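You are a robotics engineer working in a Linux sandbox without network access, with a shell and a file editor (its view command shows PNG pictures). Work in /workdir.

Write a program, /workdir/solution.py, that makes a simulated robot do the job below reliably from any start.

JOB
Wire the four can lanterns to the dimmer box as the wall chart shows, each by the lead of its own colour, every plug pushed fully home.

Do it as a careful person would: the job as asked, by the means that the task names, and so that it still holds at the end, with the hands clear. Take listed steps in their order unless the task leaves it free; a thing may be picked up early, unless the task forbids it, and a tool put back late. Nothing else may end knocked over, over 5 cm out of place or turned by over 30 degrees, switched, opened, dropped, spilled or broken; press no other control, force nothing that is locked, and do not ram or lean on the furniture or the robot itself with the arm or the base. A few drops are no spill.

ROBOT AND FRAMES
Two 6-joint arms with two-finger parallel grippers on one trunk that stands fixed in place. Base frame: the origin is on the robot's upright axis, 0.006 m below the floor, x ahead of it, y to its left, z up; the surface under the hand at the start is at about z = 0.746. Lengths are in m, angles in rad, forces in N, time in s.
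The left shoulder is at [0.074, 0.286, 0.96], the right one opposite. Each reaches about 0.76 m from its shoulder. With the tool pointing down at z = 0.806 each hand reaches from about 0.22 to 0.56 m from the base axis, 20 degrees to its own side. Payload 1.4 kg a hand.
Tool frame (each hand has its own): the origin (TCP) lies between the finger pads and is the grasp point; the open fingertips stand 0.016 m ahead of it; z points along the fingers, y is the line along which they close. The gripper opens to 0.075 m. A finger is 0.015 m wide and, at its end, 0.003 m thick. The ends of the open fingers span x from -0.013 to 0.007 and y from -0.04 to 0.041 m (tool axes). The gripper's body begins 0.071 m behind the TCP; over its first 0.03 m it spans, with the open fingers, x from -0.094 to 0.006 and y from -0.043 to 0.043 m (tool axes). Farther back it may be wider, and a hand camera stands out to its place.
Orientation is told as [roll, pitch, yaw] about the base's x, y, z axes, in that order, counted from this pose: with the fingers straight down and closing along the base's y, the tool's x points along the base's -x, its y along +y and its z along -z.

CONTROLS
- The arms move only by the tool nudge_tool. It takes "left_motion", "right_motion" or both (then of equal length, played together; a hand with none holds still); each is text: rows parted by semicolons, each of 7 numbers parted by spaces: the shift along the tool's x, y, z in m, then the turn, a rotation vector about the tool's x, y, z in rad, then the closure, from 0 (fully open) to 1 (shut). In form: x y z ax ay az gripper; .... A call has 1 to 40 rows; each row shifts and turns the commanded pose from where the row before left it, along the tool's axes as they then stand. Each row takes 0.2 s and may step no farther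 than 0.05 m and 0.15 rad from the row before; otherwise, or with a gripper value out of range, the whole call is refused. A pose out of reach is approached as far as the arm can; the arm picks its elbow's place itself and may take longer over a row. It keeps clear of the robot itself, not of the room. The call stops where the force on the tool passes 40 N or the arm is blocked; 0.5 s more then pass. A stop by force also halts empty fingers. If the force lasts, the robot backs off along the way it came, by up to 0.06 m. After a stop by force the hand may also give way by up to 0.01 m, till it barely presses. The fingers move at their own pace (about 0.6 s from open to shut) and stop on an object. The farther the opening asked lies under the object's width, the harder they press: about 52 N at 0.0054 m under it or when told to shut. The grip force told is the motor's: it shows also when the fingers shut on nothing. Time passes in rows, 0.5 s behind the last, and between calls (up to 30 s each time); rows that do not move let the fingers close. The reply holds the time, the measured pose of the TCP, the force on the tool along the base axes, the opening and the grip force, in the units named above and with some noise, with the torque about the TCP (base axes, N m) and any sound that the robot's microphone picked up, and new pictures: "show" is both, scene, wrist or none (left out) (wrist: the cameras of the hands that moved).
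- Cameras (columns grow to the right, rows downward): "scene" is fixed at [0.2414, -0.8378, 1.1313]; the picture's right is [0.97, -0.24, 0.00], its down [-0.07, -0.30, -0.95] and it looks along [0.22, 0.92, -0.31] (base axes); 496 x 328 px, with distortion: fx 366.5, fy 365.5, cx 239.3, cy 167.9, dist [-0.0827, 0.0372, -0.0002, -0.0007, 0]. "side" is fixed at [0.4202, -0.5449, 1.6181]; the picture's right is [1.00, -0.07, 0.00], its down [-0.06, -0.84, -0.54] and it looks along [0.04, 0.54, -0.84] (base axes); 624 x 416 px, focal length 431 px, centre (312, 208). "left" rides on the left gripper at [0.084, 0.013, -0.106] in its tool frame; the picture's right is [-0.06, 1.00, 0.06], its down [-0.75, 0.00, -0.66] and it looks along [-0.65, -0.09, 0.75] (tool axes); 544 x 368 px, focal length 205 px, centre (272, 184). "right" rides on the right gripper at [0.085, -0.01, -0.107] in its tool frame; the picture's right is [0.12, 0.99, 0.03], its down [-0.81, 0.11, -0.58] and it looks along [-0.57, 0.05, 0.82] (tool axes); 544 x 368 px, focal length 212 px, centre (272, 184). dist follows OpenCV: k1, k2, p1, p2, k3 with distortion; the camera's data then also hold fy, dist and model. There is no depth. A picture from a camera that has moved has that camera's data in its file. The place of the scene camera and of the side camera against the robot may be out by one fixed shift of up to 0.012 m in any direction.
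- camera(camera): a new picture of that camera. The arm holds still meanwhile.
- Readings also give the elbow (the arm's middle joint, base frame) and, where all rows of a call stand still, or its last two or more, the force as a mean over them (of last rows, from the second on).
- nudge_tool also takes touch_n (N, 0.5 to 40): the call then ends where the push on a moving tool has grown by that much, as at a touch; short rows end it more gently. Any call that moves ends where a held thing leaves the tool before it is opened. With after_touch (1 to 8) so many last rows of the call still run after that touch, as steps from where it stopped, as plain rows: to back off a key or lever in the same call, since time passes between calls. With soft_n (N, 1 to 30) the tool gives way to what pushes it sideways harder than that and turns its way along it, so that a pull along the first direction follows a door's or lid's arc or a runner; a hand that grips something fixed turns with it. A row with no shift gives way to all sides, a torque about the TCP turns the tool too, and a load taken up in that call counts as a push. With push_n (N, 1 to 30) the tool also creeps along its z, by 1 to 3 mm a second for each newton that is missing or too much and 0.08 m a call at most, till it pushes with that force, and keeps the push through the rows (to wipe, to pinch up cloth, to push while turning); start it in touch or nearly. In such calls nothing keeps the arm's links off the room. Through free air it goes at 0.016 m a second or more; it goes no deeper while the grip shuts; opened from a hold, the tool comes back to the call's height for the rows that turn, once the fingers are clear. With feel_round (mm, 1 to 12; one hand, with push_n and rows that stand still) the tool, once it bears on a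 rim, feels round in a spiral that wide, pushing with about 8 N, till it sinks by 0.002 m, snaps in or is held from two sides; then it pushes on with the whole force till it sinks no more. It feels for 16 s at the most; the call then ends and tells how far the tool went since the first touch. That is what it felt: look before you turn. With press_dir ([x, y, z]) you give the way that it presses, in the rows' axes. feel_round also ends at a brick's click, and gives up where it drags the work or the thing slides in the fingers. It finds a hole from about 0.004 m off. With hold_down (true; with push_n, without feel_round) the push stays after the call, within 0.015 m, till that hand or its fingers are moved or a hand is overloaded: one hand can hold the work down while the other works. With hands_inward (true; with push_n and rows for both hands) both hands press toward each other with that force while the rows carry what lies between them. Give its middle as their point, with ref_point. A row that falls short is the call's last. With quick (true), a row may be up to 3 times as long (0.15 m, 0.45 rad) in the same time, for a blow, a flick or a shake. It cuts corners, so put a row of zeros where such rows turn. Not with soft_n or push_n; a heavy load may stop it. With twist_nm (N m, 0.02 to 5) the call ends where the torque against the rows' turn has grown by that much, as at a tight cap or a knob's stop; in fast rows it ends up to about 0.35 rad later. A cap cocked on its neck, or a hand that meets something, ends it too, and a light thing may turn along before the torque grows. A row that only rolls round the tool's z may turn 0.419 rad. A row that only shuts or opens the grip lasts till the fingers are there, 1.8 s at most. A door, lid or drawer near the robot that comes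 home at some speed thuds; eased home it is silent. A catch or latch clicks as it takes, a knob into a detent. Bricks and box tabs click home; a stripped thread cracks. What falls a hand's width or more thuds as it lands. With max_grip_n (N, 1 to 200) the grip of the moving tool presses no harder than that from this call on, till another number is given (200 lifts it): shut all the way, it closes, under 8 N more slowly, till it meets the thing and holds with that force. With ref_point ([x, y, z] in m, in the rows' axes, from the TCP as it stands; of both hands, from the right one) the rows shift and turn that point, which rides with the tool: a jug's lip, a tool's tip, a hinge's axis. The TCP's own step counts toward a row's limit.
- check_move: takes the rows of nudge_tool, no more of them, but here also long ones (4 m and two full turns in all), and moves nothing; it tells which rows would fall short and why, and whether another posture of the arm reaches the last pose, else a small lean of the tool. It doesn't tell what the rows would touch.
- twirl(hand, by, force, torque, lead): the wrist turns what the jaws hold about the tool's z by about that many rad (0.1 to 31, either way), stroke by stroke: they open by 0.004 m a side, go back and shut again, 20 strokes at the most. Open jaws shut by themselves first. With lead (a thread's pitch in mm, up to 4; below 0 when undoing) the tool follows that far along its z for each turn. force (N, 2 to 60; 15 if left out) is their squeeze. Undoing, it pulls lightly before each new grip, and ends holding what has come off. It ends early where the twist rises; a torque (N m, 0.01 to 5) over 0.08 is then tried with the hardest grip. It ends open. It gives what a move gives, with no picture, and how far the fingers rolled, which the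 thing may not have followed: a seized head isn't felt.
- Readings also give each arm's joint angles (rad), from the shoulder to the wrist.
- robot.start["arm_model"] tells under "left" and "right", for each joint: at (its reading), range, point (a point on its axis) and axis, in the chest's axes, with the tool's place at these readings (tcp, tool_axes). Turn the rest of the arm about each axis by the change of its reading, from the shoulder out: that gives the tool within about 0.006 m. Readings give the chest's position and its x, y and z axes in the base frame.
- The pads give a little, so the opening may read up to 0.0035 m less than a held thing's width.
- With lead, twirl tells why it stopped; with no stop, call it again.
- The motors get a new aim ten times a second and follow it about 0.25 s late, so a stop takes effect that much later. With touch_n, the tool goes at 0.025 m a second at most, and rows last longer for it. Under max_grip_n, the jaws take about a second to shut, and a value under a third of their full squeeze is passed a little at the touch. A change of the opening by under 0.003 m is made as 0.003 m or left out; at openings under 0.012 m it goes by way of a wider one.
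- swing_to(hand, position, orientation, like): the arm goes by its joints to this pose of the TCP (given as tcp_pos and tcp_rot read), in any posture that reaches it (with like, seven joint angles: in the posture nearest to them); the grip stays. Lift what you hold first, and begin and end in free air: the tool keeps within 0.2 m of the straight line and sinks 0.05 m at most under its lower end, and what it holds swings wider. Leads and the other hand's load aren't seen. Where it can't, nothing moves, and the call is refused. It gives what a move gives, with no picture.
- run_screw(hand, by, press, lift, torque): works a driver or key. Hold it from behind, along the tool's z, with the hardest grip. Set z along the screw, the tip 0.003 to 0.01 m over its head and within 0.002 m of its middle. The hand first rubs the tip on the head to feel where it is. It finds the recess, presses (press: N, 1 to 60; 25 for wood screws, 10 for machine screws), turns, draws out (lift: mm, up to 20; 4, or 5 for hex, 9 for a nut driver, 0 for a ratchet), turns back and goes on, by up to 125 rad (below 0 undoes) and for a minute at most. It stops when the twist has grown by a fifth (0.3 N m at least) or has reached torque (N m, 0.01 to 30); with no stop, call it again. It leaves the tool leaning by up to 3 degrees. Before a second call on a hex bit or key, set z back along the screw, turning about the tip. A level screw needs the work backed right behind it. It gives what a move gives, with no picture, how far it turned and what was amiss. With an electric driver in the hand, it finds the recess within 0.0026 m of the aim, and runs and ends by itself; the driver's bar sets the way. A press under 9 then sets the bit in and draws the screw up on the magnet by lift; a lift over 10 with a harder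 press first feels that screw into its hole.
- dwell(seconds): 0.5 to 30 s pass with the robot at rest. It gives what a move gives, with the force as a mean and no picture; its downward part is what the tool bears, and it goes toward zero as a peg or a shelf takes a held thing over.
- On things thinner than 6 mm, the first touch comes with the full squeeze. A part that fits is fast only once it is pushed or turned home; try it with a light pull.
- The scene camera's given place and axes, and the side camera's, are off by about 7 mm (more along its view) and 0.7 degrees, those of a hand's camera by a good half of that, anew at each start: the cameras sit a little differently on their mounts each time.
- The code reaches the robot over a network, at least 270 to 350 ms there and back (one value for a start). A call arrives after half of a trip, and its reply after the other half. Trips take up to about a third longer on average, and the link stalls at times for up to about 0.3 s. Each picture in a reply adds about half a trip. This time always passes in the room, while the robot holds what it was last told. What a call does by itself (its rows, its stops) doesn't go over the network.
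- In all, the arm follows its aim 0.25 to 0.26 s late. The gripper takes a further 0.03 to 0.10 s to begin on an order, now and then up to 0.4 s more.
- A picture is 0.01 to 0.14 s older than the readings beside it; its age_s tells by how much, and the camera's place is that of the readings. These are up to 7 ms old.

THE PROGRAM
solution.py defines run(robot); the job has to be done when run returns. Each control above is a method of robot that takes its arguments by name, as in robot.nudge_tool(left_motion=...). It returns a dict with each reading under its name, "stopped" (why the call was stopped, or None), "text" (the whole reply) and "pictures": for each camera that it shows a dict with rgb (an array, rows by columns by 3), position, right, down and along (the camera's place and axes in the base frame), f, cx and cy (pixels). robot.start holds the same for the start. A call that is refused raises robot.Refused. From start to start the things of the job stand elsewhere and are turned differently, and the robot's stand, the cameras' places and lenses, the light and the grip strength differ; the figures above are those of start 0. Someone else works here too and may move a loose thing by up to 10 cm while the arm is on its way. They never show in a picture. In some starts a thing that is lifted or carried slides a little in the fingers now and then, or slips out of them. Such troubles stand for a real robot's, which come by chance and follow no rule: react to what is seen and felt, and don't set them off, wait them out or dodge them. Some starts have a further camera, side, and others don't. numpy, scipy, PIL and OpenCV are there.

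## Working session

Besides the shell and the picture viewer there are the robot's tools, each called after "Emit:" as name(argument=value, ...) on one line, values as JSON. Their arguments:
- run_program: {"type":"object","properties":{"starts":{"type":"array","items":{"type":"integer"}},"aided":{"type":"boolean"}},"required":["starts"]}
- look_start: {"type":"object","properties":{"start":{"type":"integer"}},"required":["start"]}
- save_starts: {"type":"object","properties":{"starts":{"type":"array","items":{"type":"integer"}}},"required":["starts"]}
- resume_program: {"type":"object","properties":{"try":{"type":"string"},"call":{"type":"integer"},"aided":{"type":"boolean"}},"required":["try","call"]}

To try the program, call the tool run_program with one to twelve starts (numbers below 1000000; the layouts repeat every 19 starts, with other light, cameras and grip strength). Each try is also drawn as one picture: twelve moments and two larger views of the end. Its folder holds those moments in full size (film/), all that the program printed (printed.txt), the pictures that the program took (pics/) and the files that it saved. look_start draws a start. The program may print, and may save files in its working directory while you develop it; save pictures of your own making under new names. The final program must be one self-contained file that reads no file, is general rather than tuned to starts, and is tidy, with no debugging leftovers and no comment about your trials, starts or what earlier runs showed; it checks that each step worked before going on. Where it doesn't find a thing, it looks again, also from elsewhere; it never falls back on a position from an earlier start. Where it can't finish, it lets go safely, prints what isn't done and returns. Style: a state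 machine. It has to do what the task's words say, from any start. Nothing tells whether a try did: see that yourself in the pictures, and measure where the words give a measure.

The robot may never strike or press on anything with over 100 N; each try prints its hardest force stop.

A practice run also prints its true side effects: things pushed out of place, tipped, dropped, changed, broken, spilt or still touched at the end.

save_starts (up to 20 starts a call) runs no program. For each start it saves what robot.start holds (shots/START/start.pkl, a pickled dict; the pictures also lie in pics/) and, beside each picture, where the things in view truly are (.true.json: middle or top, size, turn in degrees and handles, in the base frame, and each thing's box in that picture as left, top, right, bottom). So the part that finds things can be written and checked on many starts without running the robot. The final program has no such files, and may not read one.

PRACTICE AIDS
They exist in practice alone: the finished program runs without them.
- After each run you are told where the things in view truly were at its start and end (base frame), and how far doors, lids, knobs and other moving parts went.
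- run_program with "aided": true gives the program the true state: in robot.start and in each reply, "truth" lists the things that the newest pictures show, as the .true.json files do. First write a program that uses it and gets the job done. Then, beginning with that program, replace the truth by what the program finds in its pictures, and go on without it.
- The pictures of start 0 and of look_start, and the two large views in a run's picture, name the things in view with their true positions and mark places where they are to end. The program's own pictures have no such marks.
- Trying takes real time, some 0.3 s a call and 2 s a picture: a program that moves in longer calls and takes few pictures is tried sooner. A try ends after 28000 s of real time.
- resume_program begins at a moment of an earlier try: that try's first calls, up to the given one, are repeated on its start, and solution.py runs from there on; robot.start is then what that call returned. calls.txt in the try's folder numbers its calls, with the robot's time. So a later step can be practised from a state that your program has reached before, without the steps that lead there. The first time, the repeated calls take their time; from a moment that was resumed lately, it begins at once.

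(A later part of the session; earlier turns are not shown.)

```bash
cd /workdir; cat src/p4_scene.py
```

```text
# ---------------------------------------------------------------- the scene, as the pictures tell it


class Plan:
    """A grid over the table top, seen from above."""

    LOW, HIGH = np.array([0.1, -0.62]), np.array([0.78, 0.62])

    def __init__(self, cell):
        self.cell = cell
        self.spots = np.moveaxis(np.mgrid[self.LOW[0]:self.HIGH[0]:cell, self.LOW[1]:self.HIGH[1]:cell, 0:1], 0, -1)[:, :, 0]

    def read(self, grid, points):
        return sample(grid, ((points[..., :2] - self.LOW) / self.cell)[..., ::-1])

    def cell_of(self, point):
        return length(self.spots - point).argmin()

    def ways_from(self, costs, point):
        """The least cost of getting from a point to each cell, and the cell before it on that way."""
        cells, flat = np.arange(costs.size).reshape(costs.shape)[1:-1, 1:-1].ravel(), costs.ravel()
        steps = np.array([(0, 1), (1, -1), (1, 0), (1, 1)])
        here, there = np.broadcast_arrays(cells[:, None], cells[:, None] + steps @ (costs.shape[1], 1))
        tolls = (flat[here] + flat[there]) / 2 * length(steps) * self.cell
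        graph = sparse.csr_matrix((tolls.ravel(), (here.ravel(), there.ravel())), (costs.size, costs.size))
        return sparse.csgraph.dijkstra(graph, directed=False, indices=self.cell_of(point), return_predecessors=True)

    def blend(self, views, images, hiddens, height):
        """The images laid on a level plane, each counting the more the nearer and steeper it looks."""
        spots, total, weights = (self.spots + height * Z).astype(np.float32), 0, 1e-6
        for view, image, hidden in zip(views, images, hiddens):
            pixels = view.project(spots)
            weight = sample(~hidden, pixels) * (0.1 * max(view.eye[2] - height, 0) / length(spots - view.eye) ** 3) ** 1.5
            total, weights = total + sample(image, pixels) * weight[..., None], weights + weight[..., None]
        return total / weights


Socket = namedtuple("Socket", "colour on_box")
SOCKETS = [Socket(colour, on_box) for colour in COLOURS for on_box in (False, True)]
LEAD_LENGTH, LEAD_STEP = 0.415, 0.004


class Scene:
    """Where everything is, and how each arm's readings differ from the truth."""

    def __init__(self, table):
        self.table, self.scale, self.chart = table, 1.0, {}
        self.seated = {}  # the sockets that hold their plugs, and how each plug is rolled
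        self.shallow = {}  # those whose plugs are not home, and by how much
        self.offsets = {hand: np.zeros(6) for hand in HANDS}
        self.skews = {hand: np.zeros(3) for hand in HANDS}
        self.mounts, self.lanterns, self.box, self.plugs = {}, {}, None, []
        self.leads = {}  # points along each lead, from one plug to the other

    @property
    def standing(self):
        return [*self.lanterns.values(), *([self.box] if self.box else [])]

    @property
    def pending(self):
        return [socket for socket in SOCKETS if socket not in self.seated]

    def sockets_for(self, thing):
        return [socket for socket in self.pending if socket.colour == thing.colour]

    def holder(self, socket):
        return self.box if socket.on_box else self.lanterns[socket.colour]

    def socket_pose(self, socket):
        return self.holder(socket).socket(self.chart[socket.colour])

    def plug_in(self, socket):
        """The plug as it sits in this socket when it is home."""
        pose = self.socket_pose(socket) @ shift((Plug.PIN - Plug.TIP) * self.scale * X)
        plug = Plug(socket.colour, pose @ turn("x", self.seated.get(socket, 0)), self.scale)
        plug.known, plug.leeway = pose, NEARBY
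        plug.rest, plug.up = plug.place[2] - self.table, plug.pose[:3, 2]
        return plug

    def obstacles(self, *without):
        """Everything on the table, but for these things and the plugs in these sockets."""
        seated = [self.plug_in(one) for one in self.seated if one not in without and self.holder(one) not in without]
        return [thing for thing in self.standing + self.plugs + seated if thing not in without]

    def with_lantern(self, colour, pose):
        """The scene as it would be with a lantern elsewhere, or without it."""
        other = copy.copy(self)
        other.lanterns = {key: one for key, one in self.lanterns.items() if key != colour}
        if pose is not None:
            other.lanterns[colour] = Lantern(colour, pose, self.scale)
        return other

    def span(self, colour):
        """How far a lead must reach from socket to socket, passing in front of what stands between them."""
        ends = np.array([apply(self.socket_pose(Socket(colour, end)), -0.05 * X)[:2] for end in (False, True)])
        right, left = ends[np.argsort(ends[:, 1])]
        feet = np.vstack([apply(one.pose, one.footprint(0.004))[:, :2] for one in self.standing])
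        front = np.interp(feet[:, 1], (right[1], left[1]), (right[0], left[0]), -1, -1)
        hull = cv2.convexHull(np.float32([*ends, *feet[feet[:, 0] < front]]))
        return cv2.arcLength(hull, True) - length(left - right)

    def plugs_of(self, colour):
        return [one for one in self.obstacles() if isinstance(one, Plug) and one.colour == colour]

    def lead_from(self, thing):
        """The points of a thing's lead, beginning at its own end."""
        lead = self.leads[thing.colour]
        return min(lead, lead[::-1], key=lambda points: length(points[0] - thing.end))

    def other_leads(self, colour):
        return np.vstack([9 * X] + [lead for other, lead in self.leads.items() if other != colour])

    def loose_ends(self):
        """The loose plugs, and the last piece that is seen of each lead whose second plug was not found."""
        return self.plugs + [Piece(colour, shift(lead[-1]), self.scale, lead[-1])
                             for colour, lead in self.leads.items() if len(self.plugs_of(colour)) < 2]

    def pieces(self, end):
        """Pieces of a lead, ever farther from one of its ends and pointing to it, and how far along each is."""
        lead = self.lead_from(end)
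        for i in range(5, len(lead) - 25, 3):
            place, (x, y, _) = np.maximum(lead[i], (-1, -1, self.table + Piece.REST)), lead[i - 2] - lead[i + 2]
            yield Piece(end.colour, level(place, np.arctan2(y, x)), self.scale, lead[0]), i * LEAD_STEP

    def drape(self, plug, pose):
        """How a lead would about lie if this plug of it were brought to a pose."""
        lead = self.lead_from(plug)
        start, ways = apply(pose, -Plug.TAIL * X), np.array([-pose[:3, 0], unit(lead[-8:][0] - lead[-1])])
        t = np.linspace(0, 1, int(LEAD_LENGTH / LEAD_STEP))[:, None]
        for first, second in np.arange(0.05, 0.35, 0.02)[:, None, None] * ways:
            curve = start + (lead[-1] - start) * t * t * (3 - 2 * t) + 3 * t * (1 - t) * ((1 - t) * first + t * second)
            if length(np.diff(curve, axis=0)).sum() > LEAD_LENGTH * self.scale:
                break
        return curve

    def set_camera(self, view):
        view.mount = spin(self.skews[view.hand], 0.014 * Z) @ self.mounts[view.hand]
        view.tool, view.pivots, view.axes = chain(view.hand, view.joints + self.offsets[view.hand] + view.play)
        view.pose = view.tool @ view.mount
        return view

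    def hidden(self, view, thing=None):
        """The pixels in which the thing, or else the table, is covered by the hand or by what stands."""
        nearer = self.standing
        if isinstance(thing, Plug):
            sight = np.linspace(view.eye, thing.place, 60)[:-3]
            nearer = [other for other in nearer if other.distance(sight).min() < 0.01]
        elif thing:
            far = length(thing.place - view.eye)
            nearer = [other for other in nearer if other is not thing and length(other.place - view.eye) < far]
        return view.robot_mask() | widen(view.cover(hull for other in nearer for hull in other.hulls()), 1)

    def adjust(self, sightings, calibrate=False, play=0.004, rounds=4):
        """Fits the things, and if asked the arms, the table and the scale too, to the sightings."""
        views, things = [list(dict.fromkeys(part)) for part in zip(*[(s.view, s.thing) for s in sightings])]
        blocks, size = {}, 0
        for key, count in [(key, 6) for key in views + things] + [(hand, 9) for hand in HANDS] + [("room", 2)]:
            blocks[key], size = slice(size, size + count), size + count
        free = size if calibrate else size - 20
        for _ in range(rounds):
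            rows, errors = [], []

            def expect(key, error, noise):
                rows.append(np.zeros((len(error), size)))
                rows[-1][:, blocks[key]] = np.diag(1 / np.broadcast_to(noise, len(error)))
                errors.append(np.divide(error, noise))

            for s in sightings:
                world, error = apply(s.thing.frame, s.points), s.errors()
                depth, across = s.view.depth(world)[:, None], s.normals @ s.view.pose[:3, :2].T
                aside = (across * (world - s.view.eye)).sum(1, keepdims=True)
                pull = s.view.focal / depth * (across - aside / depth * s.view.pose[:3, 2])
                joints = -np.einsum("ijk,ik->ij", np.cross(s.view.axes, world[:, None] - s.view.pivots), pull)
                skew = -np.cross(world - apply(s.view.tool, 0.014 * Z), pull) @ s.view.tool[:3, :3]
                row = np.zeros((len(error), size))
                row[:, blocks[s.thing]] = np.hstack([pull, np.cross(world - s.thing.place, pull)])
                row[:, blocks[s.view]] = joints
                row[:, blocks[s.view.hand]] = np.hstack([joints, skew])
                row[:, -1] = (pull * (world - s.thing.place)).sum(1)
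                weight = 1 / np.hypot(s.noise, error / 2)
                rows.append(row * weight[:, None])
                errors.append(error * weight)
            for thing in things:
                expect(thing, *thing.doubt(self.table))
                rows[-1][2, -2] = -1 / thing.GIVE[0]
            for view in views:
                expect(view, -view.play, play)
            for hand in HANDS:
                expect(hand, -np.r_[self.offsets[hand], self.skews[hand]], np.repeat([0.015, 0.035, 0.006], 3))
            expect("room", [0, 1 - self.scale], [0.01, 0.03])

            step = np.zeros(size)
            matrix = np.vstack(rows)[:, :free]
            step[:free] = np.linalg.solve(matrix.T @ matrix, matrix.T @ np.concatenate(errors))
            self.table, self.scale = self.table + step[-2], self.scale + step[-1]
            for hand in HANDS:
                self.offsets[hand] += step[blocks[hand]][:6]
                self.skews[hand] += step[blocks[hand]][6:]
            for thing in things:
                move = step[blocks[thing]]
                thing.pose, thing.scale = shift(move[:3]) @ spin(move[3:], thing.place) @ thing.pose, self.scale
            for view in views:
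                view.play += step[blocks[view]]
                self.set_camera(view)

    def refine(self, views, things, reaches, **options):
        """Looks for the things' edges and marks ever more narrowly, fits them, and tells what was seen."""
        for reach in reaches:
            sightings = [s for view in views for thing in things
                         for s in thing.sightings(view, reach, self.hidden(view, thing))]
            if not sightings:
                break
            self.adjust(sightings, **options)
        return sightings

    def spot_lantern(self, colour, views):
        """Puts the lantern where the most views show a can of its colour, and gives these sightings."""
        middle = np.mean(Lantern.PAINT) * Z
        spots = [(view, place - 0.024 * unit((view.eye - place) * (1, 1, 0)), pixel, area) for view in views
                 for place, pixel, area in view.blobs(view.masks[colour], self.table + middle[2], 0.012)
                 if 0.0016 < area < 0.01 and (Plan.LOW < place[:2]).all() and (place[:2] < Plan.HIGH).all()]
        if not spots:
            return []
        groups = [[other for other in spots if length(other[1] - spot[1]) < 0.07] for spot in spots]
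        group = max(groups, key=lambda some: sum(spot[3] for spot in some))
        place = np.average([spot[1] for spot in group], 0, [spot[3] ** 3 for spot in group]) - middle
        lantern = self.lanterns[colour] = Can(colour, shift(place), self.scale)
        return [Sighting.of_points(view, lantern, [middle + 0.024 * unit((view.eye - place) * (1, 1, 0))], [pixel], 2.5)
                for view, _, pixel, _ in group]

    def face_lantern(self, lantern, views):
        """Turns the lantern's model till its base's edges and its socket's ring agree with the views."""
        headings = np.radians(np.arange(-180, 180, 2.0))
        frames = level(lantern.place, headings) @ np.diag([self.scale] * 3 + [1])
        points, normals = block_edges(np.array([0.04, 0.04, 0.0285]))
        edges = apply(frames, points + 0.0315 * Z)
        alongs = np.cross(normals[:, 0], normals[:, 1]) @ frames[:, :3, :3].transpose(0, 2, 1)
        circle = np.array([(0, np.cos(a), np.sin(a)) for a in np.arange(12) * np.pi / 6])
        rings = apply(frames, Lantern.RING.middle + np.vstack([circle * r for r in (0.002, 0.009, 0.0165)]))
        ring_score, edge_score, edge_count = 0.02 * np.cos(headings), np.zeros(180), np.full(180, 10.0)
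        for view in views:
            clear = ~(self.hidden(view, lantern) | widen(view.coloured, 2) | view.cover(lantern.hulls()[1:]))
            light = np.log(view.grey + 10)
            pixels = view.project(rings)
            hole, ring, face = sample(light, pixels).reshape(-1, 3, 12).transpose(1, 0, 2)
            contrast = np.minimum(np.percentile(ring - face, 30, axis=1), 2 * (ring - hole).mean(1))
            facing = -(unit(view.eye - rings[:, 0]) * frames[:, :3, 0]).sum(1)
            ring_score += (sample(clear, pixels).mean(1) > 0.85) * (facing - 0.25).clip(0) * (contrast - 0.08).clip(-0.08)
            pixels = view.project(edges)
            across = unit(view.project(edges + alongs * 0.001) - pixels)[..., ::-1] * (1.5, -1.5)
            eyes = apply(np.linalg.inv(frames), view.eye)[:, None] - points - 0.0315 * Z
            seen = (np.einsum("jkl,ijl->ijk", normals, eyes).max(2) > 0) & (sample(clear, pixels) > 0.9) & view.inside(pixels)
            edge_score += (seen * abs(sample(light, pixels + across) - sample(light, pixels - across)).clip(0, 0.3)).sum(1)
            edge_count += seen.sum(1)
        edge_score /= edge_count
        heading = headings[np.argmax(ring_score + edge_score / (edge_score.max() + 1e-6))]
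        self.lanterns[lantern.colour] = Lantern(lantern.colour, level(lantern.place, heading), self.scale)

    def spot_box(self, views):
        """Finds the box by the row of digits on its top."""
        plan = Plan(0.002)
        ink = [1 - view.grey / (ndimage.grey_closing(view.grey, 9) + 1) for view in views]
        hiddens = [view.robot_mask() | widen(view.coloured, 3) for view in views]
        picture = plan.blend(views, [np.dstack([one, one]) for one in ink], hiddens, self.table + Box.HEIGHT * self.scale)
        picture = picture[..., 0].astype(np.float32)
        spots, best = (plan.spots[:81, :81] - plan.spots[40, 40]) / self.scale, 0.5
        shade = np.prod([digit_print(n, ((2.5 - n) * Box.PITCH - spots[..., 1]) / 0.0238, spots[..., 0] / 0.0238)
                         for n in STROKES], 0)
        strip = (abs(spots[..., 0]) < 0.02) & (abs(spots[..., 1]) < 0.075)
        print_ = ndimage.gaussian_filter(1 - shade, 0.8)
        print_ = unit(((print_ - print_[strip].mean()) * strip).ravel()).reshape(strip.shape)
        for heading in np.radians(np.arange(-180, 180, 3)):
            pixels = (apply(turn("z", -heading), spots * self.scale) / plan.cell + 40)[..., 1::-1]
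            turned, flat = sample(print_, pixels), sample(strip, pixels)
            match, mean, power = (cv2.filter2D(image, -1, kernel) for image, kernel in
                                  ((picture, turned), (picture, flat), (picture ** 2, flat)))
            likeness = match / np.sqrt((power - mean ** 2 / flat.sum()).clip(0) + 0.5)
            if likeness.max() > best:
                best, place = likeness.max(), plan.spots.reshape(-1, 3)[likeness.argmax()] + self.table * Z
                self.box = Box("box", level(place, heading) @ shift(0.0289 * self.scale * X), self.scale)

    def spot_plugs(self, views):
        """Finds the plugs that lie on the table."""
        plan = Plan(0.001)
        images = [np.dstack([view.masks[colour] for colour in COLOURS]) for view in views]
        coloured = [one.hulls()[-1] for one in (*self.lanterns.values(), *map(self.plug_in, self.seated))]
        hiddens = [self.hidden(view) | widen(view.cover(coloured), 4) for view in views]
        maps = plan.blend(views, images, hiddens, self.table + 0.005)
        inner = [(x, y, 0) for x in np.linspace(-0.01, 0.01, 5) for y in (-0.0035, 0, 0.0035)]
        outer = [(x, y, 0) for x in np.linspace(-0.022, 0.014, 7) for y in (-0.011, 0.011)]
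        tail = np.outer(np.linspace(-0.018, -0.03, 5), X)
        tries = level(np.array(list(itertools.product(*[np.arange(-3, 4) * 0.0015] * 2, [0])))[:, None],
                      np.radians(np.arange(0, 360, 6))).reshape(-1, 4, 4)
        self.plugs = []
        for colour, grid in zip(COLOURS, np.moveaxis(maps, 2, 0)):
            grid = np.ascontiguousarray(grid, np.float32)
            mass, found = cv2.GaussianBlur(grid, (0, 0), 6), []
            for place in plan.spots[(mass > 0.42) & (mass == ndimage.maximum_filter(mass, 25))]:
                poses = shift(place + (self.table + Plug.REST) * Z) @ tries
                body, beside, behind, ahead = (plan.read(grid, apply(poses, part)).mean(1)
                                               for part in (inner, outer, tail, -tail))
                scores = body - 0.6 * beside + 0.3 * (behind - ahead)
                found.append((scores.max(), Plug(colour, poses[scores.argmax()], self.scale)))
            found.sort(key=lambda one: -one[0])
            loose = sum(socket.colour == colour for socket in self.pending)
            self.plugs += [plug for score, plug in found[:loose] if score > 0.7]

    def trace_leads(self, views):
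        """Follows each lead from plug to plug, or as far as it is seen, along where the views agree on it."""
        plan, heights = Plan(0.003), np.arange(0.002, 0.08, 0.006)
        spots, total, weights = np.float32(plan.spots + np.outer(self.table + heights, Z)[:, None, None]), 6, 2
        for view in views:
            traces, pixels = np.dstack(list(view.traces())), view.project(spots)
            cans = widen(view.cover(one.hulls()[1] for one in self.lanterns.values()), 4)
            gaps = ndimage.distance_transform_edt(~traces | cans[..., None], (1, 1, 9))
            gaps = np.minimum(gaps, np.where(self.hidden(view) | traces.any(2), 3, 5)[..., None])
            weight = sample(~view.robot_mask(), pixels)[..., None] / length(spots - view.eye)[..., None] ** 2
            total, weights = total + sample(gaps, pixels) * weight, weights + weight
        covered = np.min([one.distance(spots[0]) for one in self.standing], 0) < 0
        self.leads = {}
        for colour, misfit in zip(COLOURS, np.moveaxis(total / weights, 3, 0) + 4 * heights[:, None, None]):
            ends = [plug.end for plug in self.plugs_of(colour)]
            if not ends:
                continue
            costs, before = plan.ways_from(1 + misfit.min(0) ** 2 + 2 * covered, ends[0])
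            seen = (misfit.min(0) < 1.3).ravel() * (length(spots[0] - ends[0]).ravel() - 0.06 * costs.clip(0, 99))
            cells = [plan.cell_of(ends[1]) if ends[1:] else seen.argmax()]
            while before[cells[-1]] >= 0:
                cells.append(before[cells[-1]])
            levels = ndimage.median_filter(misfit.argmin(0).ravel()[cells], 9)
            way = ndimage.gaussian_filter1d(spots.reshape(len(heights), -1, 3)[levels, cells][::-1], 2, axis=0)
            along = np.cumsum(length(np.diff(way[:, :2], axis=0, prepend=way[:1, :2])))
            self.leads[colour] = np.transpose([np.interp(np.arange(0, along[-1] + LEAD_STEP, LEAD_STEP), along, part)
                                               for part in way.T])

    def survey(self, views):
        """Calibrates the arms and finds everything from scratch. Tells whether all that stands was found."""
        for view in views:
            self.set_camera(view)
        for _ in range(2):
            sightings = [self.spot_lantern(colour, views) for colour in COLOURS]
            if not all(sightings):
                return False
            self.adjust(sum(sightings, []), calibrate=True, rounds=8)
        self.refine(views, self.lanterns.values(), (0.012, 0.006), calibrate=True)
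        self.spot_box(views)
        if not self.box:
            return False
        for lantern in self.lanterns.values():
            self.face_lantern(lantern, views)
        self.refine(views, self.standing, (0.006,), calibrate=True)
        self.spot_plugs(views)
        self.refine(views, self.standing + self.plugs, (0.006, 0.004), calibrate=True)
        return True

    def update(self, views, loose):
        """Follows what stands on the table in new views. Gives the things that had to be found anew."""
        moved = self.misplaced(views, loose)
        for view in views if moved else ():
            view.play[:] = 0
            self.set_camera(view)
        for thing in moved:
            thing.pose = thing.known
            if thing is self.box:
                self.spot_box(views)
            elif self.spot_lantern(thing.colour, views):
                lantern = self.lanterns[thing.colour]
                self.refine(views, [lantern], (0.012, 0.006))
                self.face_lantern(lantern, views)
        if moved:
            self.misplaced(views, self.standing)
        return moved

    def misplaced(self, views, loose):
        """Fits new views to what stands, letting the loose things shift; gives what is not where it was."""
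        for thing in self.standing:
            thing.expect(NEARBY if thing in loose else UNMOVED)
        sightings = self.refine(views, self.standing, (0.01, 0.004))
        counts = {thing: agreement(sightings, thing) for thing in self.standing}
        return [thing for thing, (seen, sought) in counts.items() if sought >= 10 and seen < 0.45 * sought]

    def gaps(self, views):
        """How far the plug in each socket stands out from home; infinite where it is gone."""
        plugs = {socket: self.plug_in(socket) for socket in self.seated}
        sightings = self.refine(views, [*self.standing, *plugs.values()], (0.007, 0.003)) if plugs else []
        gaps = {}
        for socket, plug in plugs.items():
            seen, sought = agreement(sightings, plug)
            gone = sought > 12 and seen < 0.3 * sought
            gaps[socket] = np.inf if gone else -apply(np.linalg.inv(self.plug_in(socket).pose), plug.place)[0]
        return gaps

    def held_plug(self, view, colour, expected):
        """How much higher and more pitched than expected the held plug is; None if it is not there."""
        frame = view.tool @ expected
        eye = apply(np.linalg.inv(frame), view.eye)
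        heights = np.arange(-0.03, 0.03, 0.0002)
        rises, pitches = np.mgrid[-0.008:0.008:0.0002, -0.4:0.4:0.01]
        poses = shift(rises[..., None] * Z) @ turn("y", pitches)
        corners = apply(poses, list(itertools.product((-1, 1), [0], (-1, 1))) * Plug.HALF * self.scale) - eye
        outline = eye[2] - eye[0] * corners[..., 2] / corners[..., 0]
        score = -0.4 * np.log1p((pitches / 0.05) ** 2) - 0.2 * np.log1p((rises / 0.002) ** 2)
        can = view.cover(self.lanterns[colour].hulls()[1:])
        for side, edge, half, share in ((1, outline.max(-1), 0.003, 50), (-1, outline.min(-1), 0.005, 75)):
            columns = np.linspace(-half, half, 11) + side * Plug.HALF[0] * eye[1] / abs(eye[0])
            pixels = view.project(apply(frame, heights[:, None, None] * Z + columns[:, None] * Y))
            light = np.log(sample(view.image, pixels) + 12)
            tinge = np.tanh(sample(view.tinge(colour), pixels).clip(0) / 0.15)
            sharp = length(np.roll(light, 2, 0) - np.roll(light, -2, 0))
            ending = np.roll(tinge, 9 * side, 0) - np.roll(tinge, -9 * side, 0)
            evidence = sharp / (ndimage.maximum_filter(sharp, (13, 1)) + 0.06) * (0.8 + 1.2 * ending) * (1 - sample(can, pixels))
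            score += np.interp(edge, heights, np.percentile(evidence, share, axis=1))
        best = np.unravel_index(score.argmax(), score.shape)
        back = apply(frame @ poses[best], list(itertools.product([-0.012], (-0.003, 0, 0.003), (-0.003, 0, 0.003))))
        return (rises[best], pitches[best]) if sample(view.masks[colour], view.project(back)).mean() > 0.4 else None

    def socket_seen(self, view, socket, before):
        """The shift of a socket's mouth from where its holder's model has it; the one before if it is covered."""
        holder, pose = self.holder(socket), self.socket_pose(socket)
        mark = holder.marks(self.chart[socket.colour])[0]
        pixel, likeness = view.find_mark(mark, holder.frame, 0.003, self.hidden(view, holder) | widen(view.coloured, 1))
        if likeness < 0.72:
            return before
        ray = view.rays(pixel)
        return view.eye + ray * ((place_of(pose) - view.eye) @ pose[:3, 0]) / (ray @ pose[:3, 0]) - place_of(pose)
```

```bash
cd /workdir; cat src/p2_vision.py; ls dev; cat dev/log.py dev/build.py dev/lg.sh dev/t_plan.py dev/t_arr.py dev/draw.py
```

```text
# ---------------------------------------------------------------- pictures

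# Each colour's direction in the plane of log chroma (degrees), its spread and its least strength.
HUES = {"red": (35, 22, 0.38), "yellow": (88, 20, 0.42), "green": (150, 32, 0.2), "blue": (-113, 30, 0.27)}
PALE = 0.2  # the least strength of any colour in glaring light

# The strokes of the digits in hundredths of their height, from their middle.
STROKES = {
    1: [[(-25, 26), (5, 43), (5, -43)], [(-26, -43), (33, -43)]],
    2: [[(-26, 24), (-19, 38), (1, 43), (20, 38), (26, 21), (18, 4), (-16, -22), (-26, -43), (29, -43)]],
    3: [[(-25, 26), (-18, 39), (1, 43), (18, 38), (25, 23), (18, 8), (-5, 1), (20, -4), (28, -22),
         (20, -39), (1, -44), (-19, -39), (-27, -26)]],
    4: [[(16, -44), (16, 43), (10, 43), (-32, -21), (34, -21)]],
}


def digit_print(number, across, up, serifs=True):
    """The brightness, 0 to 1, of a printed digit of height 1 at the given places."""
    spots = np.stack([across, up], -1)
    gap = np.full(across.shape, 9.0)
    for stroke in STROKES[number][:1 + serifs]:
        for a, b in itertools.pairwise(np.array(stroke) / 100):
            part = np.clip((spots - a) @ (b - a) / ((b - a) @ (b - a)), 0, 1)
            gap = np.minimum(gap, length((spots - a - part[..., None] * (b - a)) * (0.85, 1.1)))
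    return np.clip((gap - 0.065) / 0.04, 0, 1)


def disc(radius, across, up):
    return np.clip((radius - np.hypot(across, up)) / 0.0006 + 0.5, 0, 1)


def sample(image, pixels):
    """The image between its pixels; zero outside it."""
    grid = np.nan_to_num(pixels, nan=-9).astype(np.float32).reshape(-1, *pixels.shape[-2:])
    values = cv2.remap(image.astype(np.float32, copy=False), grid, None, cv2.INTER_LINEAR)
    return values.reshape(pixels.shape[:-1] + image.shape[2:])


def widen(mask, by):
    shape = cv2.getStructuringElement(cv2.MORPH_ELLIPSE, (2 * by + 1, 2 * by + 1))
    return cv2.dilate(mask.astype(np.uint8), shape) > 0


@dataclass
class Mark:
    """A print on a flat face of a thing: its middle, its axes, half its size and its brightness."""
    middle: np.ndarray
    across: np.ndarray
    up: np.ndarray
    half: float
    shade: object


class View:
    """A hand camera's picture, with the joint readings at which it was taken."""

    def __init__(self, picture, hand, joints, opening, other_arm):
        self.hand, self.joints, self.opening, self.other_arm = hand, joints, opening, other_arm
        self.focal = picture["f"]
        self.centre = np.array([picture["cx"], picture["cy"]]) - 0.5
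        self.pose = shift(picture["position"])
        self.pose[:3, :3] = np.transpose([picture["right"], picture["down"], picture["along"]])
        self.tool = forward(hand, joints)
        self.mount = np.linalg.inv(self.tool) @ self.pose
        self.play = np.zeros(6)

        image = cv2.GaussianBlur(picture["rgb"].astype(np.float32), (0, 0), 0.6)
        some = image.reshape(-1, 3)[::7]
        plain = some[(some.min(1) > np.maximum(90, 0.55 * some.max(1))) & (some.max(1) < 250)]
        self.image = image / np.median(unit(plain) * 3 ** 0.5, 0) if len(plain) > 200 else image
        self.grey = self.image.mean(2)
        r, g, b = np.moveaxis(np.log(self.image + 12), 2, 0)
        self.chroma = (r - g) / 2 ** 0.5 + 1j * (r + g - 2 * b) / 6 ** 0.5
        hue, strength = np.angle(self.chroma, deg=True), abs(self.chroma)
        self.masks = {colour: (abs(hue - middle) < spread)
                      & (strength > np.interp(self.grey, (15, 35, 110, 190), (1, least, least, PALE)))
                      for colour, (middle, spread, least) in HUES.items()}
        self.coloured = np.any(list(self.masks.values()), 0)

    @property
    def eye(self):
        return place_of(self.pose)

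    def tinge(self, colour):
        return (self.chroma * np.exp(-1j * np.radians(HUES[colour][0]))).real

    def traces(self):
        """For each colour, the pixels that have more of it than their surroundings, as a thin, pale lead has."""
        real, imaginary = (cv2.resize(ndimage.median_filter(part[::3, ::3], 7), part.shape[::-1])
                           for part in (self.chroma.real, self.chroma.imag))
        excess = (self.chroma - real - 1j * imaginary) * (np.hypot(real, imaginary) < 0.25)
        for middle, spread, _ in HUES.values():
            strength = abs(excess) * (abs(np.angle(excess, deg=True) - middle) < spread + 3)
            yield strength > np.maximum(np.interp(self.grey, (20, 120), (0.2, 0.065)),
                                        0.6 * ndimage.maximum_filter(strength, 5))

    def depth(self, points):
        return (points - self.eye) @ self.pose[:3, 2]

    def project(self, points):
        seen = (points - self.eye) @ self.pose[:3, :3]
        depth = np.where(seen[..., 2:] > 0.01, seen[..., 2:], np.nan)
        return self.centre + self.focal * seen[..., :2] / depth

    def rays(self, pixels):
        flat = (np.asarray(pixels) - self.centre) / self.focal
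        return flat @ self.pose[:3, :2].T + self.pose[:3, 2]

    def meet(self, pixels, height):
        """Where the pixels' rays come down to a height."""
        rays = self.rays(pixels)
        return self.eye + rays * (height - self.eye[2]) / np.minimum(rays[..., 2:], -1e-3)

    def inside(self, pixels, border=4):
        return ((pixels > border) & (pixels < np.subtract(self.grey.shape[::-1], border + 1))).all(-1)

    def cover(self, hulls):
        """The pixels that the given convex bodies cover."""
        mask = np.zeros(self.grey.shape, np.uint8)
        for points in hulls:
            pixels = self.project(points)
            pixels = pixels[np.isfinite(pixels[:, 0])]
            if len(pixels) > 2:
                cv2.fillConvexPoly(mask, cv2.convexHull(np.round(pixels).astype(np.int32)), 1)
        return mask > 0

    def robot_mask(self):
        """The pixels that the camera's own gripper or the other arm covers."""
        own = self.cover(apply(self.tool, hull) for hull in gripper_hulls(self.opening))
        return widen(own, 3) | widen(self.cover(self.other_arm), 4)

    def blobs(self, mask, height, radius):
        """Place, pixel and area of the mask's parts that, if at this height, are thicker than the radius."""
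        mask = cv2.morphologyEx(mask.astype(np.uint8), cv2.MORPH_CLOSE, np.ones((3, 3), np.uint8))
        mask = ndimage.binary_fill_holes(mask) & widen(mask, 2)
        pixels = np.moveaxis(np.indices(mask.shape)[::-1], 0, -1)
        size = np.clip(self.depth(self.meet(pixels, height)), 0.05, 1) / self.focal
        core = (ndimage.distance_transform_edt(mask) - 0.4) * size > radius
        if not core.any():
            return []
        labels, count = ndimage.label(mask & ((ndimage.distance_transform_edt(~core) - 1) * size < radius * 1.3))
        found = []
        for label in range(1, count + 1):
            part = pixels[labels == label]
            place = self.meet(part.mean(0), height)
            if self.inside(part, 0).all():
                found.append((place, part.mean(0), len(part) * (self.depth(place) / self.focal) ** 2
                              * self.depth(place) / length(place - self.eye)))
        return found

    def edge_normals(self, points, outward):
        sight = unit(points - self.eye)
        return unit(np.cross(sight, np.cross(outward, sight)) @ self.pose[:3, :2])

    def find_dark_edges(self, start, normal, reach):
        """Where a dark face ends near each pixel, along its normal: which were found, and their pixels."""
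        steps = np.arange(-reach - 1, reach + 1.1, 0.25)
        lines = start[:, None] + normal[:, None] * steps[:, None]
        light = np.mean([sample(self.grey, lines + normal[:, None, ::-1] * (by, -by)) for by in (-1.5, 0, 1.5)], 0)
        rise, steps = light[:, 8:] - light[:, :-8], steps[4:-4]
        peaks = rise == ndimage.maximum_filter(rise, (1, 3), mode="constant", cval=255)
        score = peaks * rise / (light[:, 8:] + 30) * (1 - 0.5 * (steps / reach) ** 2)
        return score.max(1) > 0.09, start + normal * steps[score.argmax(1), None]

    def find_colour_edges(self, colour, start, normal, reach):
        """Where a colour ends near each pixel, along its normal: which were found, and their pixels."""
        mask = cv2.morphologyEx(self.masks[colour].astype(np.uint8), cv2.MORPH_CLOSE, np.ones((3, 3)))
        steps = np.arange(-reach, reach + 0.1, 0.25)
        within = sample(mask, start[:, None] + normal[:, None] * steps[:, None]) > 0.5
        away = np.where(within[:, :-1] & ~within[:, 1:], abs(steps[:-1]), np.inf)
        pixels = start + normal * steps[away.argmin(1), None]
        profile = sample(self.image, pixels[:, None] + normal[:, None] * np.linspace(-2.5, 2.5, 21)[:, None])
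        inner, outer = profile[:, :3].mean(1), profile[:, -3:].mean(1)
        share = np.einsum("ijk,ik->ij", profile - outer[:, None], inner - outer)
        share = np.clip(share / (length(inner - outer)[:, None] ** 2 + 1), 0, 1)
        pixels += normal * (share.mean(1, keepdims=True) - 0.5) * 5.25
        return np.isfinite(away.min(1)), pixels

    def find_mark(self, mark, frame, reach, hidden):
        """The pixel of a mark's middle, looked for this far round where it should be, and how like it is."""
        middle = apply(frame, mark.middle)
        across, up = frame[:3, :3] @ mark.across, frame[:3, :3] @ mark.up
        if unit(self.eye - middle) @ np.cross(across, up) < 0.3 or not self.inside(self.project(middle), 8):
            return None, 0.0
        cell = 0.0005
        half, extra = int(mark.half / cell), int(reach / cell) + 1
        u, v = np.meshgrid(*[np.arange(-half - extra, half + extra + 1) * cell] * 2)
        pixels = self.project(middle + u[..., None] * across + v[..., None] * up)
        inner = np.s_[extra:-extra, extra:-extra]
        blur = [0.8 / np.nanmean(length(np.diff(pixels, axis=axis))) for axis in (0, 1)]
        shade = ndimage.gaussian_filter(mark.shade(u[inner], v[inner]), blur).astype(np.float32)
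        valid = (sample(~hidden, pixels) > 0.99).astype(np.float32)
        patch, flat = sample(self.grey, pixels) / 255 * valid, np.ones_like(shade)
        n, a, b, aa, bb, ab = (cv2.matchTemplate(image, kernel, cv2.TM_CCORR) for image, kernel in (
            (valid, flat), (patch, flat), (valid, shade), (patch ** 2, flat), (valid, shade ** 2), (patch, shade)))
        spread = (n * bb - b * b).clip(0)
        likeness = (n * ab - a * b) / np.sqrt((n * aa - a * a + (0.012 * n) ** 2).clip(0) * spread + 1)
        likeness *= spread > 0.3 * shade.var() * shade.size ** 2
        row, column = np.unravel_index(likeness.argmax(), likeness.shape)
        if min(row, column) == 0 or max(row, column) == 2 * extra:
            return None, 0.0
        fine = [(a - c) / (2 * (a - 2 * b + c) - 1e-9)
                for a, b, c in (likeness[row, column - 1:column + 2], likeness[row - 1:row + 2, column])]
        offset = (np.add((column, row), fine) - extra) * cell
        return self.project(middle + offset[0] * across + offset[1] * up), float(likeness[row, column])


def true_mount(views):
    """The camera's pose on its hand, set right by where it sees the tips of the open fingers."""
    view = views[0]
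    grey = np.max([np.where(other.coloured, 255, other.grey) for other in views], 0)
    tips = np.array([(0.004, side * (view.opening / 2 + 0.0015), 0.0137) for side in (-1, 1)])
    window = np.moveaxis(np.mgrid[-24:24:0.25, -24:24:0.25], 0, -1)
    seen = []
    for tip in tips:
        guess, root = view.project(apply(view.tool, [tip, tip * (1, 1.1, -1)]))
        patch, onward = sample(grey, guess + window), window @ unit(guess - root)
        labels, _ = ndimage.label(patch < (np.percentile(patch, 3) + np.median(patch)) / 2)
        finger = labels == np.bincount(labels[labels > 0], minlength=1).argmax()
        seen.append(guess + window[finger & (onward > onward[finger].max() - 0.02 * view.focal)].mean(0))
    rays = unit(view.rays(seen) @ view.tool[:3, :3])
    across = np.eye(3) - rays[:, :, None] * rays[:, None]
    error = np.linalg.solve(across.sum(0), np.einsum("ijk,ik->j", across, tips)) - place_of(view.mount)
    return shift(error if length(error) < 0.015 else 0 * error) @ view.mount


def chart_votes(view, table):
    """For each colour's lead on the wall chart, how like each digit the large figure in its row is."""
    up, across = np.mgrid[table + 0.55:table + 0.05:-0.001, 0.5:-0.5:-0.001]
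    pixels = view.project(np.stack([np.full(up.shape, 0.76), across, up], -1))
    grey = sample(view.grey, pixels)
    clear = sample(~view.robot_mask(), pixels) > 0.99
    ink = (grey < 0.62 * ndimage.grey_closing(grey, 21)) & (sample(view.coloured, pixels) < 0.5)
    _, labels, boxes, _ = cv2.connectedComponentsWithStats((ink | ~clear).astype(np.uint8))
    middles, heights = boxes[:, :2] + (boxes[:, 2:4] - 1) / 2, boxes[:, 3]
    u, v = np.meshgrid(np.linspace(-0.4, 0.4, 17), np.linspace(-0.5, 0.5, 21))
    prints = [ndimage.gaussian_filter(np.float32(1 - digit_print(number, u * 1.2, -v, serifs=False)), 1)
              for number in STROKES]
    votes = np.zeros((len(COLOURS), len(STROKES)))
    for row, colour in zip(votes, COLOURS):
        icons = widen(sample(view.masks[colour], pixels) > 0.3, 6).astype(np.uint8)
        _, parts, sizes, _ = cv2.connectedComponentsWithStats(icons)
        for part in np.flatnonzero((sizes[:, 2] > 2.2 * sizes[:, 3]) & (abs(sizes[:, 2] - 100) < 45)):
            left, span = sizes[part, 0], sizes[part, 2]
            aside = middles[:, 1] - np.polyval(np.polyfit(*np.nonzero(parts == part)[::-1], 1), middles[:, 0])
            for label in np.flatnonzero((abs(aside) < 0.45 * heights) & (abs(heights / span - 0.55) < 0.17)
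                                        & (abs((middles[:, 0] - left) / span - 2.3) < 0.7)):
                figure = sample(labels == label, middles[label] + np.dstack([u, v]) * heights[label])
                row += [max(0, cv2.matchTemplate(ndimage.gaussian_filter(figure, 1), one, cv2.TM_CCOEFF_NORMED)[0, 0] - 0.5)
                        for one in prints]
    return votes
__pycache__
build.py
draw.py
ds.py
ed.py
err.py
fit0.pkl
fit0.py
fit1.py
fit2.py
kin.py
last.sh
layouts.py
lg.sh
log.py
maps.py
mont.py
mp.py
mv.py
ov.py
pz.py
resume.pkl
rp.py
scene_0.pkl
scene_1.pkl
scene_10.pkl
scene_11.pkl
scene_12.pkl
scene_13.pkl
scene_14.pkl
scene_15.pkl
scene_16.pkl
scene_17.pkl
scene_18.pkl
scene_2.pkl
scene_3.pkl
scene_4.pkl
scene_5.pkl
scene_6.pkl
scene_7.pkl
scene_8.pkl
scene_9.pkl
sol.py
t1.py
t2.py
t3.py
t_air.py
t_arr.py
t_chart.py
t_chart2.py
t_col.py
t_cov.py
t_fr.py
t_hand.py
t_mv.py
t_plan.py
t_survey.py
t_tex.py
t_thin.py
t_tip.py
t_y.py
t_y2.py
tex_front.png
tex_lan.png
tex_top.png
truth.py
truth_0.json
truth_1.json
truth_10.json
truth_11.json
truth_12.json
truth_13.json
truth_14.json
truth_15.json
truth_16.json
truth_17.json
truth_18.json
truth_2.json
truth_3.json
truth_4.json
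truth_5.json
truth_6.json
truth_7.json
truth_8.json
truth_9.json
x1.py
x1p.py
x2.py
x3.py
x4.py
xl.py
zoom.py
# ---- dev logging tail
import os,sys,time,pickle,traceback,copy
os.environ['OMP_NUM_THREADS']='1'; cv2.setNumThreads(1)
np.set_printoptions(precision=1,suppress=True,linewidth=200)
class Spy:
    def __init__(s,r): s.r=r; s.start=r.start; s.Refused=r.Refused; s.n=0; s.t=0; s.truth=r.start.get('truth')
    def __getattr__(s,name):
        def call(**k):
            s.n+=1; r=getattr(s.r,name)(**k); s.t=r.get('time_s',s.t)
            if name=='camera':
                s.truth=r.get('truth'); TRUTH[s.n]=s.truth
            for l in r['text'].split('\n'):
                if l.startswith(('heard','stop')) or 'out of reach' in l: print('   !',s.n,l[:250])
            return r
        return call
MOVES=[]; TRUTH={}
def hook(cls,name,after=None,before=None):
    f=getattr(cls,name)
    def g(self,*a,**k):
        b=before(self,*a,**k) if before else None
        r=f(self,*a,**k)
        if after: after(self,r,b,*a,**k)
        return r
    setattr(cls,name,g)
def desc(t): return f'{t} {np.round(t.place[:2]*1000).astype(int)} {np.degrees(t.heading):.0f}'
def sk(s): return s.colour[0]+'LB'[s.on_box]
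def snapshot(W):
    S=W.scene
    D={k:v for k,v in W.__dict__.items() if k not in('robot','scene','planner','arms','views')}
    D.update(scene=S,planner={k:v for k,v in W.planner.__dict__.items() if k not in('scene','lanes','hindrances')},arms={h:{k:v for k,v in a.__dict__.items() if k not in('robot','scene')} for h,a in W.arms.items()})
    return D
def state_in(name):
    def before(W):
        print(f'[{W.robot.n}] t{W.robot.t:.0f} r{time.time()-T0:.0f} {name}')
        if name in('choose','look','finish','line_up','recover'): pickle.dump(snapshot(W),open(f'snap_{W.robot.n}.pkl','wb'))
    return before
def chosen(W,r,b):
    e=W.errand
    if e and r!=State.FINISH: print(' =>',W.robot.n,e.hand,desc(e.thing),'->',sk(e.socket) if e.socket else (np.round(place_of(e.goal)[:2]*1000).tolist(),round(np.degrees(heading_of(e.goal)))),f'cost {e.cost:.2f} lean {np.arccos(-e.grip[2,2]):.2f} hd {np.degrees(np.arctan2(-e.grip[0,1],e.grip[1,1])):.0f} roll {e.roll} open {e.opening}'+f' skew {e.skew}'*(e.skew!=0))
def install():
    import types
    m=types.ModuleType('sol'); m.__dict__.update(globals()); sys.modules['sol']=m
    for v in list(globals().values()):
        if isinstance(v,type) and v.__module__==__name__: v.__module__='sol'
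    for st in State: hook(Wiring,st.name.lower(),before=state_in(st.name.lower()))
    hook(Wiring,'choose',after=chosen)
    hook(Arm,'take',after=lambda a,r,b,reply:MOVES.append((a.hand,a.robot.n,None,None,a.readings,getattr(a,'command',None),a.opening,a.force)))
    hook(Wiring,'shut',after=lambda W,r,b,g:print(f'    shut [{W.robot.n}]',place_of(W.errand.grip@g)[:1]*1000,'w',W.arm.opening))
    def held(W,r,b,view=None):
        if view: print(f'    held [{W.robot.n}] {W.slides[-1][0]*1000:.1f} {np.degrees(W.slides[-1][1]):.1f} w',W.arm.opening)
    hook(Wiring,'check_hold',after=held)
    hook(Wiring,'carry',after=lambda W,r,b,p:print(f'    carry [{W.robot.n}] lag',place_of(W.arm.tool-p)*1000))
    hook(Wiring,'find_hole',before=lambda W:print('    from',W.reached()*1000))
    hook(Wiring,'in_hole',after=lambda W,r,b:print(f'    tip [{W.robot.n}]',W.reached()*1000,'' if r else 'MISS'))
    hook(Wiring,'twist',before=lambda W,*a:W.reached(),after=lambda W,r,b,f,g:print(f'    twist',g,'d',(W.reached()-b)*1000,'F',W.arm.force@W.mouth[:3,:3]))
    hook(Scene,'gaps',after=lambda S,r,b,v:print('    gaps',len(v),' '.join(f'{sk(s)} {g*1000:.1f}' for s,g in r.items())))
    hook(Scene,'spot_plugs',after=lambda S,r,b,v:len(S.plugs)!=len(S.pending) and print('    plugs',len(v),''.join(p.colour[0] for p in S.plugs),'of',''.join(s.colour[0] for s in S.pending)))
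    def upd(S,r,b,views,loose):
        o=[f'{t.colour} {(t.place-place_of(p))[:2]*1000} {np.degrees(wrap(t.heading-heading_of(p))):.0f}' for t,p in zip(S.standing,b) if length(t.place-place_of(p))>.006 or abs(wrap(t.heading-heading_of(p)))>.08]
        if o or r: print('    update',len(views),o,[t.colour for t in r])
    hook(Scene,'update',before=lambda S,v,l:[t.pose for t in S.standing],after=upd)
def restore(W,f):
    D=pickle.load(open(f,'rb')); S=D.pop('scene')
    W.scene.__dict__.update(S.__dict__); W.planner.__dict__.update(D.pop('planner'))
    for h,a in D.pop('arms').items(): W.arms[h].__dict__.update(a)
    W.__dict__.update(D); W.robot.n=int(f.split('_')[-1][:-4])
def body(W): W.run()
MOST_SETBACKS=4; MOST_ERRANDS=22
def run(robot):
    global T0; T0=time.time(); install()
    o=sys.stdout; sys.stdout=open('out.txt','w',buffering=1)
    try: W=Wiring(Spy(robot)); body(W)
    except Exception: traceback.print_exc(file=sys.stdout); print('CRASH',file=o)
    finally: pickle.dump(MOVES,open('moves.pkl','wb')); pickle.dump(TRUTH,open('truth.pkl','wb')); sys.stdout=o
    print('seated',len(W.scene.seated),'errands',W.errands,'setbacks',W.setbacks)
"""concatenate src/p*.py -> dev/sol.py (importable); with an argument also -> solution.py (+ that dev tail file)"""
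import glob,sys
s='\n\n'.join(open(f).read() for f in sorted(glob.glob('/workdir/src/p*.py')))
open('/workdir/dev/sol.py','w').write(s)
if len(sys.argv)>1:
    open('/workdir/solution.py','w').write(s+''.join('\n\n'+open('/workdir/dev/'+a).read() for a in sys.argv[1:] if a!='final'))
print(s.count('\n'),'lines')
#!/bin/bash
# compact log
for r in "$@"; do for d in /workdir/runs/$r; do echo "== $(basename $d)"
grep -v -E '\] t[0-9]+ r[0-9]+ (pick|let_go|lay|recover|choose|find_hole|push_home|lift_lantern|line_up|look|survey|read_chart)|^    (held|twist|from|shut)|^    tip.*\] $|^The chart|^Not done' $d/out.txt | python3 -c "
import sys,re
for l in sys.stdin:
    l=l.rstrip()
    if l.startswith('    carry') and max(abs(float(x)) for x in l.split('lag [')[1][:-1].split())<7: continue
    if l.startswith('    gaps') and all(abs(float(x))<2 for x in l.split()[3::2]): continue
    if 'heard: snap' in l: print(' SNAP',end=''); continue
    l=l.replace(' hd -0','').replace(' hd 0','').replace(' roll 0.0 ',' ').replace(' open 0.032','').replace(' lean 0.78','').replace('.0,',',').replace('.0]',']')
    print('\n'+l[:170],end='')
print()"; done; done
import os; os.environ['OMP_NUM_THREADS']='1'; os.environ['OPENBLAS_NUM_THREADS']='1'
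from draw import *
import time,sys
def one(k):
    S=scene(k); S.chart=CH; P=Planner(S); o=f'{k:2d} '
    t=time.time()
    for s in SOCKETS:
        o+=s.colour[0]+'LB'[s.on_box]+':'+'/'.join('%.1f'%min(P.entry(s,h,plug_grip(l))[0] for l in PLUG_LEANS) for h in HANDS).replace('inf',' - ')+' '
    o+='| '
    for p in S.plugs:
        E=P.pluggings(p); c=min([e.cost for e in E],default=9)
        o+=p.colour[0]+'%.1f'%c
        if c>1.5:
            e=P.staging(p); o+='(%s)'%('%.1f'%e.cost if e else 'X')
        o+=' '
    return o+f't {time.time()-t:.0f}'
from multiprocessing import Pool
for o in Pool(2).imap(one,[int(a) for a in sys.argv[1:]] or range(19)): print(o,flush=True)
import os; os.environ['OMP_NUM_THREADS']='1'; os.environ['OPENBLAS_NUM_THREADS']='1'
from draw import *
import time,sys
def one(k):
    S=scene(k); S.chart=CH; S.seated={}; S.shallow={}
    for t in S.standing+S.plugs: t.pinned=getattr(t,'pinned',set())
    P=Planner(S); o=f'{k:2d} tr {P.trouble(S):.1f} span {max(map(S.span,COLOURS)):.2f} '; t=time.time(); ex=[]
    for _ in range(5):
        e=P.rearranging()
        if not e: break
        ex.append((apply(e.thing.pose,e.thing.footprint()),COL[e.thing.colour]))
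        o+=f'| {e.thing.colour} {e.hand[0]} {length(place_of(e.goal)-e.thing.place)*100:.0f}cm {np.degrees(wrap(heading_of(e.goal)-e.thing.heading)):.0f} ln {np.arccos(-e.grip[2,2]):.2f} '
        S.lanterns=S.with_lantern(e.thing.colour,e.goal).lanterns
    o+=f'=> {P.trouble(S):.1f} span {max(map(S.span,COLOURS)):.2f} worst {max(min(P.entry(s,h,plug_grip(l))[0] for l in PLUG_LEANS for h in HANDS) for s in SOCKETS):.1f} t {time.time()-t:.0f}'
    return o,(draw(S,extra=ex) if ex else None),k
from multiprocessing import Pool
R=list(Pool(2).imap(one,[int(a) for a in sys.argv[1:]] or range(19)))
for r in R: print(r[0])
R=[r for r in R if r[1] is not None]; mont([r[1][:260] for r in R],3,'../view/a.png',[r[2] for r in R])
from sol import *
import pickle
from mont import mont
COL=dict(red=(220,30,30),yellow=(220,190,0),green=(0,150,0),blue=(30,60,230),box=(90,90,90))
CH=dict(red=2,yellow=4,green=1,blue=3)
def scene(k):
    S=pickle.load(open(f'/workdir/dev/scene_{k}.pkl','rb')); return S
def draw(S,z=0.5,extra=()):
    im=np.full((680,1240,3),255,np.uint8)
    px=lambda p:tuple(np.round((np.array(p[:2])-Plan.LOW)/0.001).astype(int)[::-1].tolist())
    for x in np.arange(0.1,0.8,0.1): cv2.line(im,px((x,-.6)),px((x,.6)),(220,220,220))
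    for y in np.arange(-0.5,0.51,0.1): cv2.line(im,px((0,y)),px((1,y)),(220,220,220) if abs(y)>.01 else (120,120,120))
    for t in S.standing:
        dx,dy=t.SOLIDS[0][:2]
        cv2.polylines(im,[np.array([px(apply(t.frame,(dx*i,dy*j,0))) for i,j in[(1,1),(1,-1),(-1,-1),(-1,1)]])],True,COL[t.colour],3,cv2.LINE_AA)
        for c in (CH if t is S.box else [t.colour]):
            s=t.socket(CH[c]); cv2.line(im,px(place_of(s)),px(apply(s,-0.012*X)),COL[c],6,cv2.LINE_AA)
    for c,g in S.leads.items():
        for p in g: cv2.circle(im,px(p),2+int(max(0,p[2]-S.table)/.015),COL[c],-1,cv2.LINE_AA)
    for p in S.plugs: cv2.line(im,px(apply(p.frame,-0.01*X)),px(apply(p.frame,0.008*X)),COL[p.colour],12); cv2.arrowedLine(im,px(apply(p.frame,-0.02*X)),px(apply(p.frame,0.03*X)),(0,0,0),2,cv2.LINE_AA,tipLength=.3)
    for pts,c in extra:
        for p in pts: cv2.circle(im,px(p),2,c,-1)
    return cv2.resize(im[::-1,::-1][:,70:-70],None,fx=z,fy=z,interpolation=cv2.INTER_AREA)
if __name__=='__main__':
    mont([draw(scene(k)) for k in range(9)],3,'/workdir/view/a.png',list(range(9)))
    mont([draw(scene(k)) for k in range(9,19)],3,'/workdir/view/b.png',list(range(9,19)))
```

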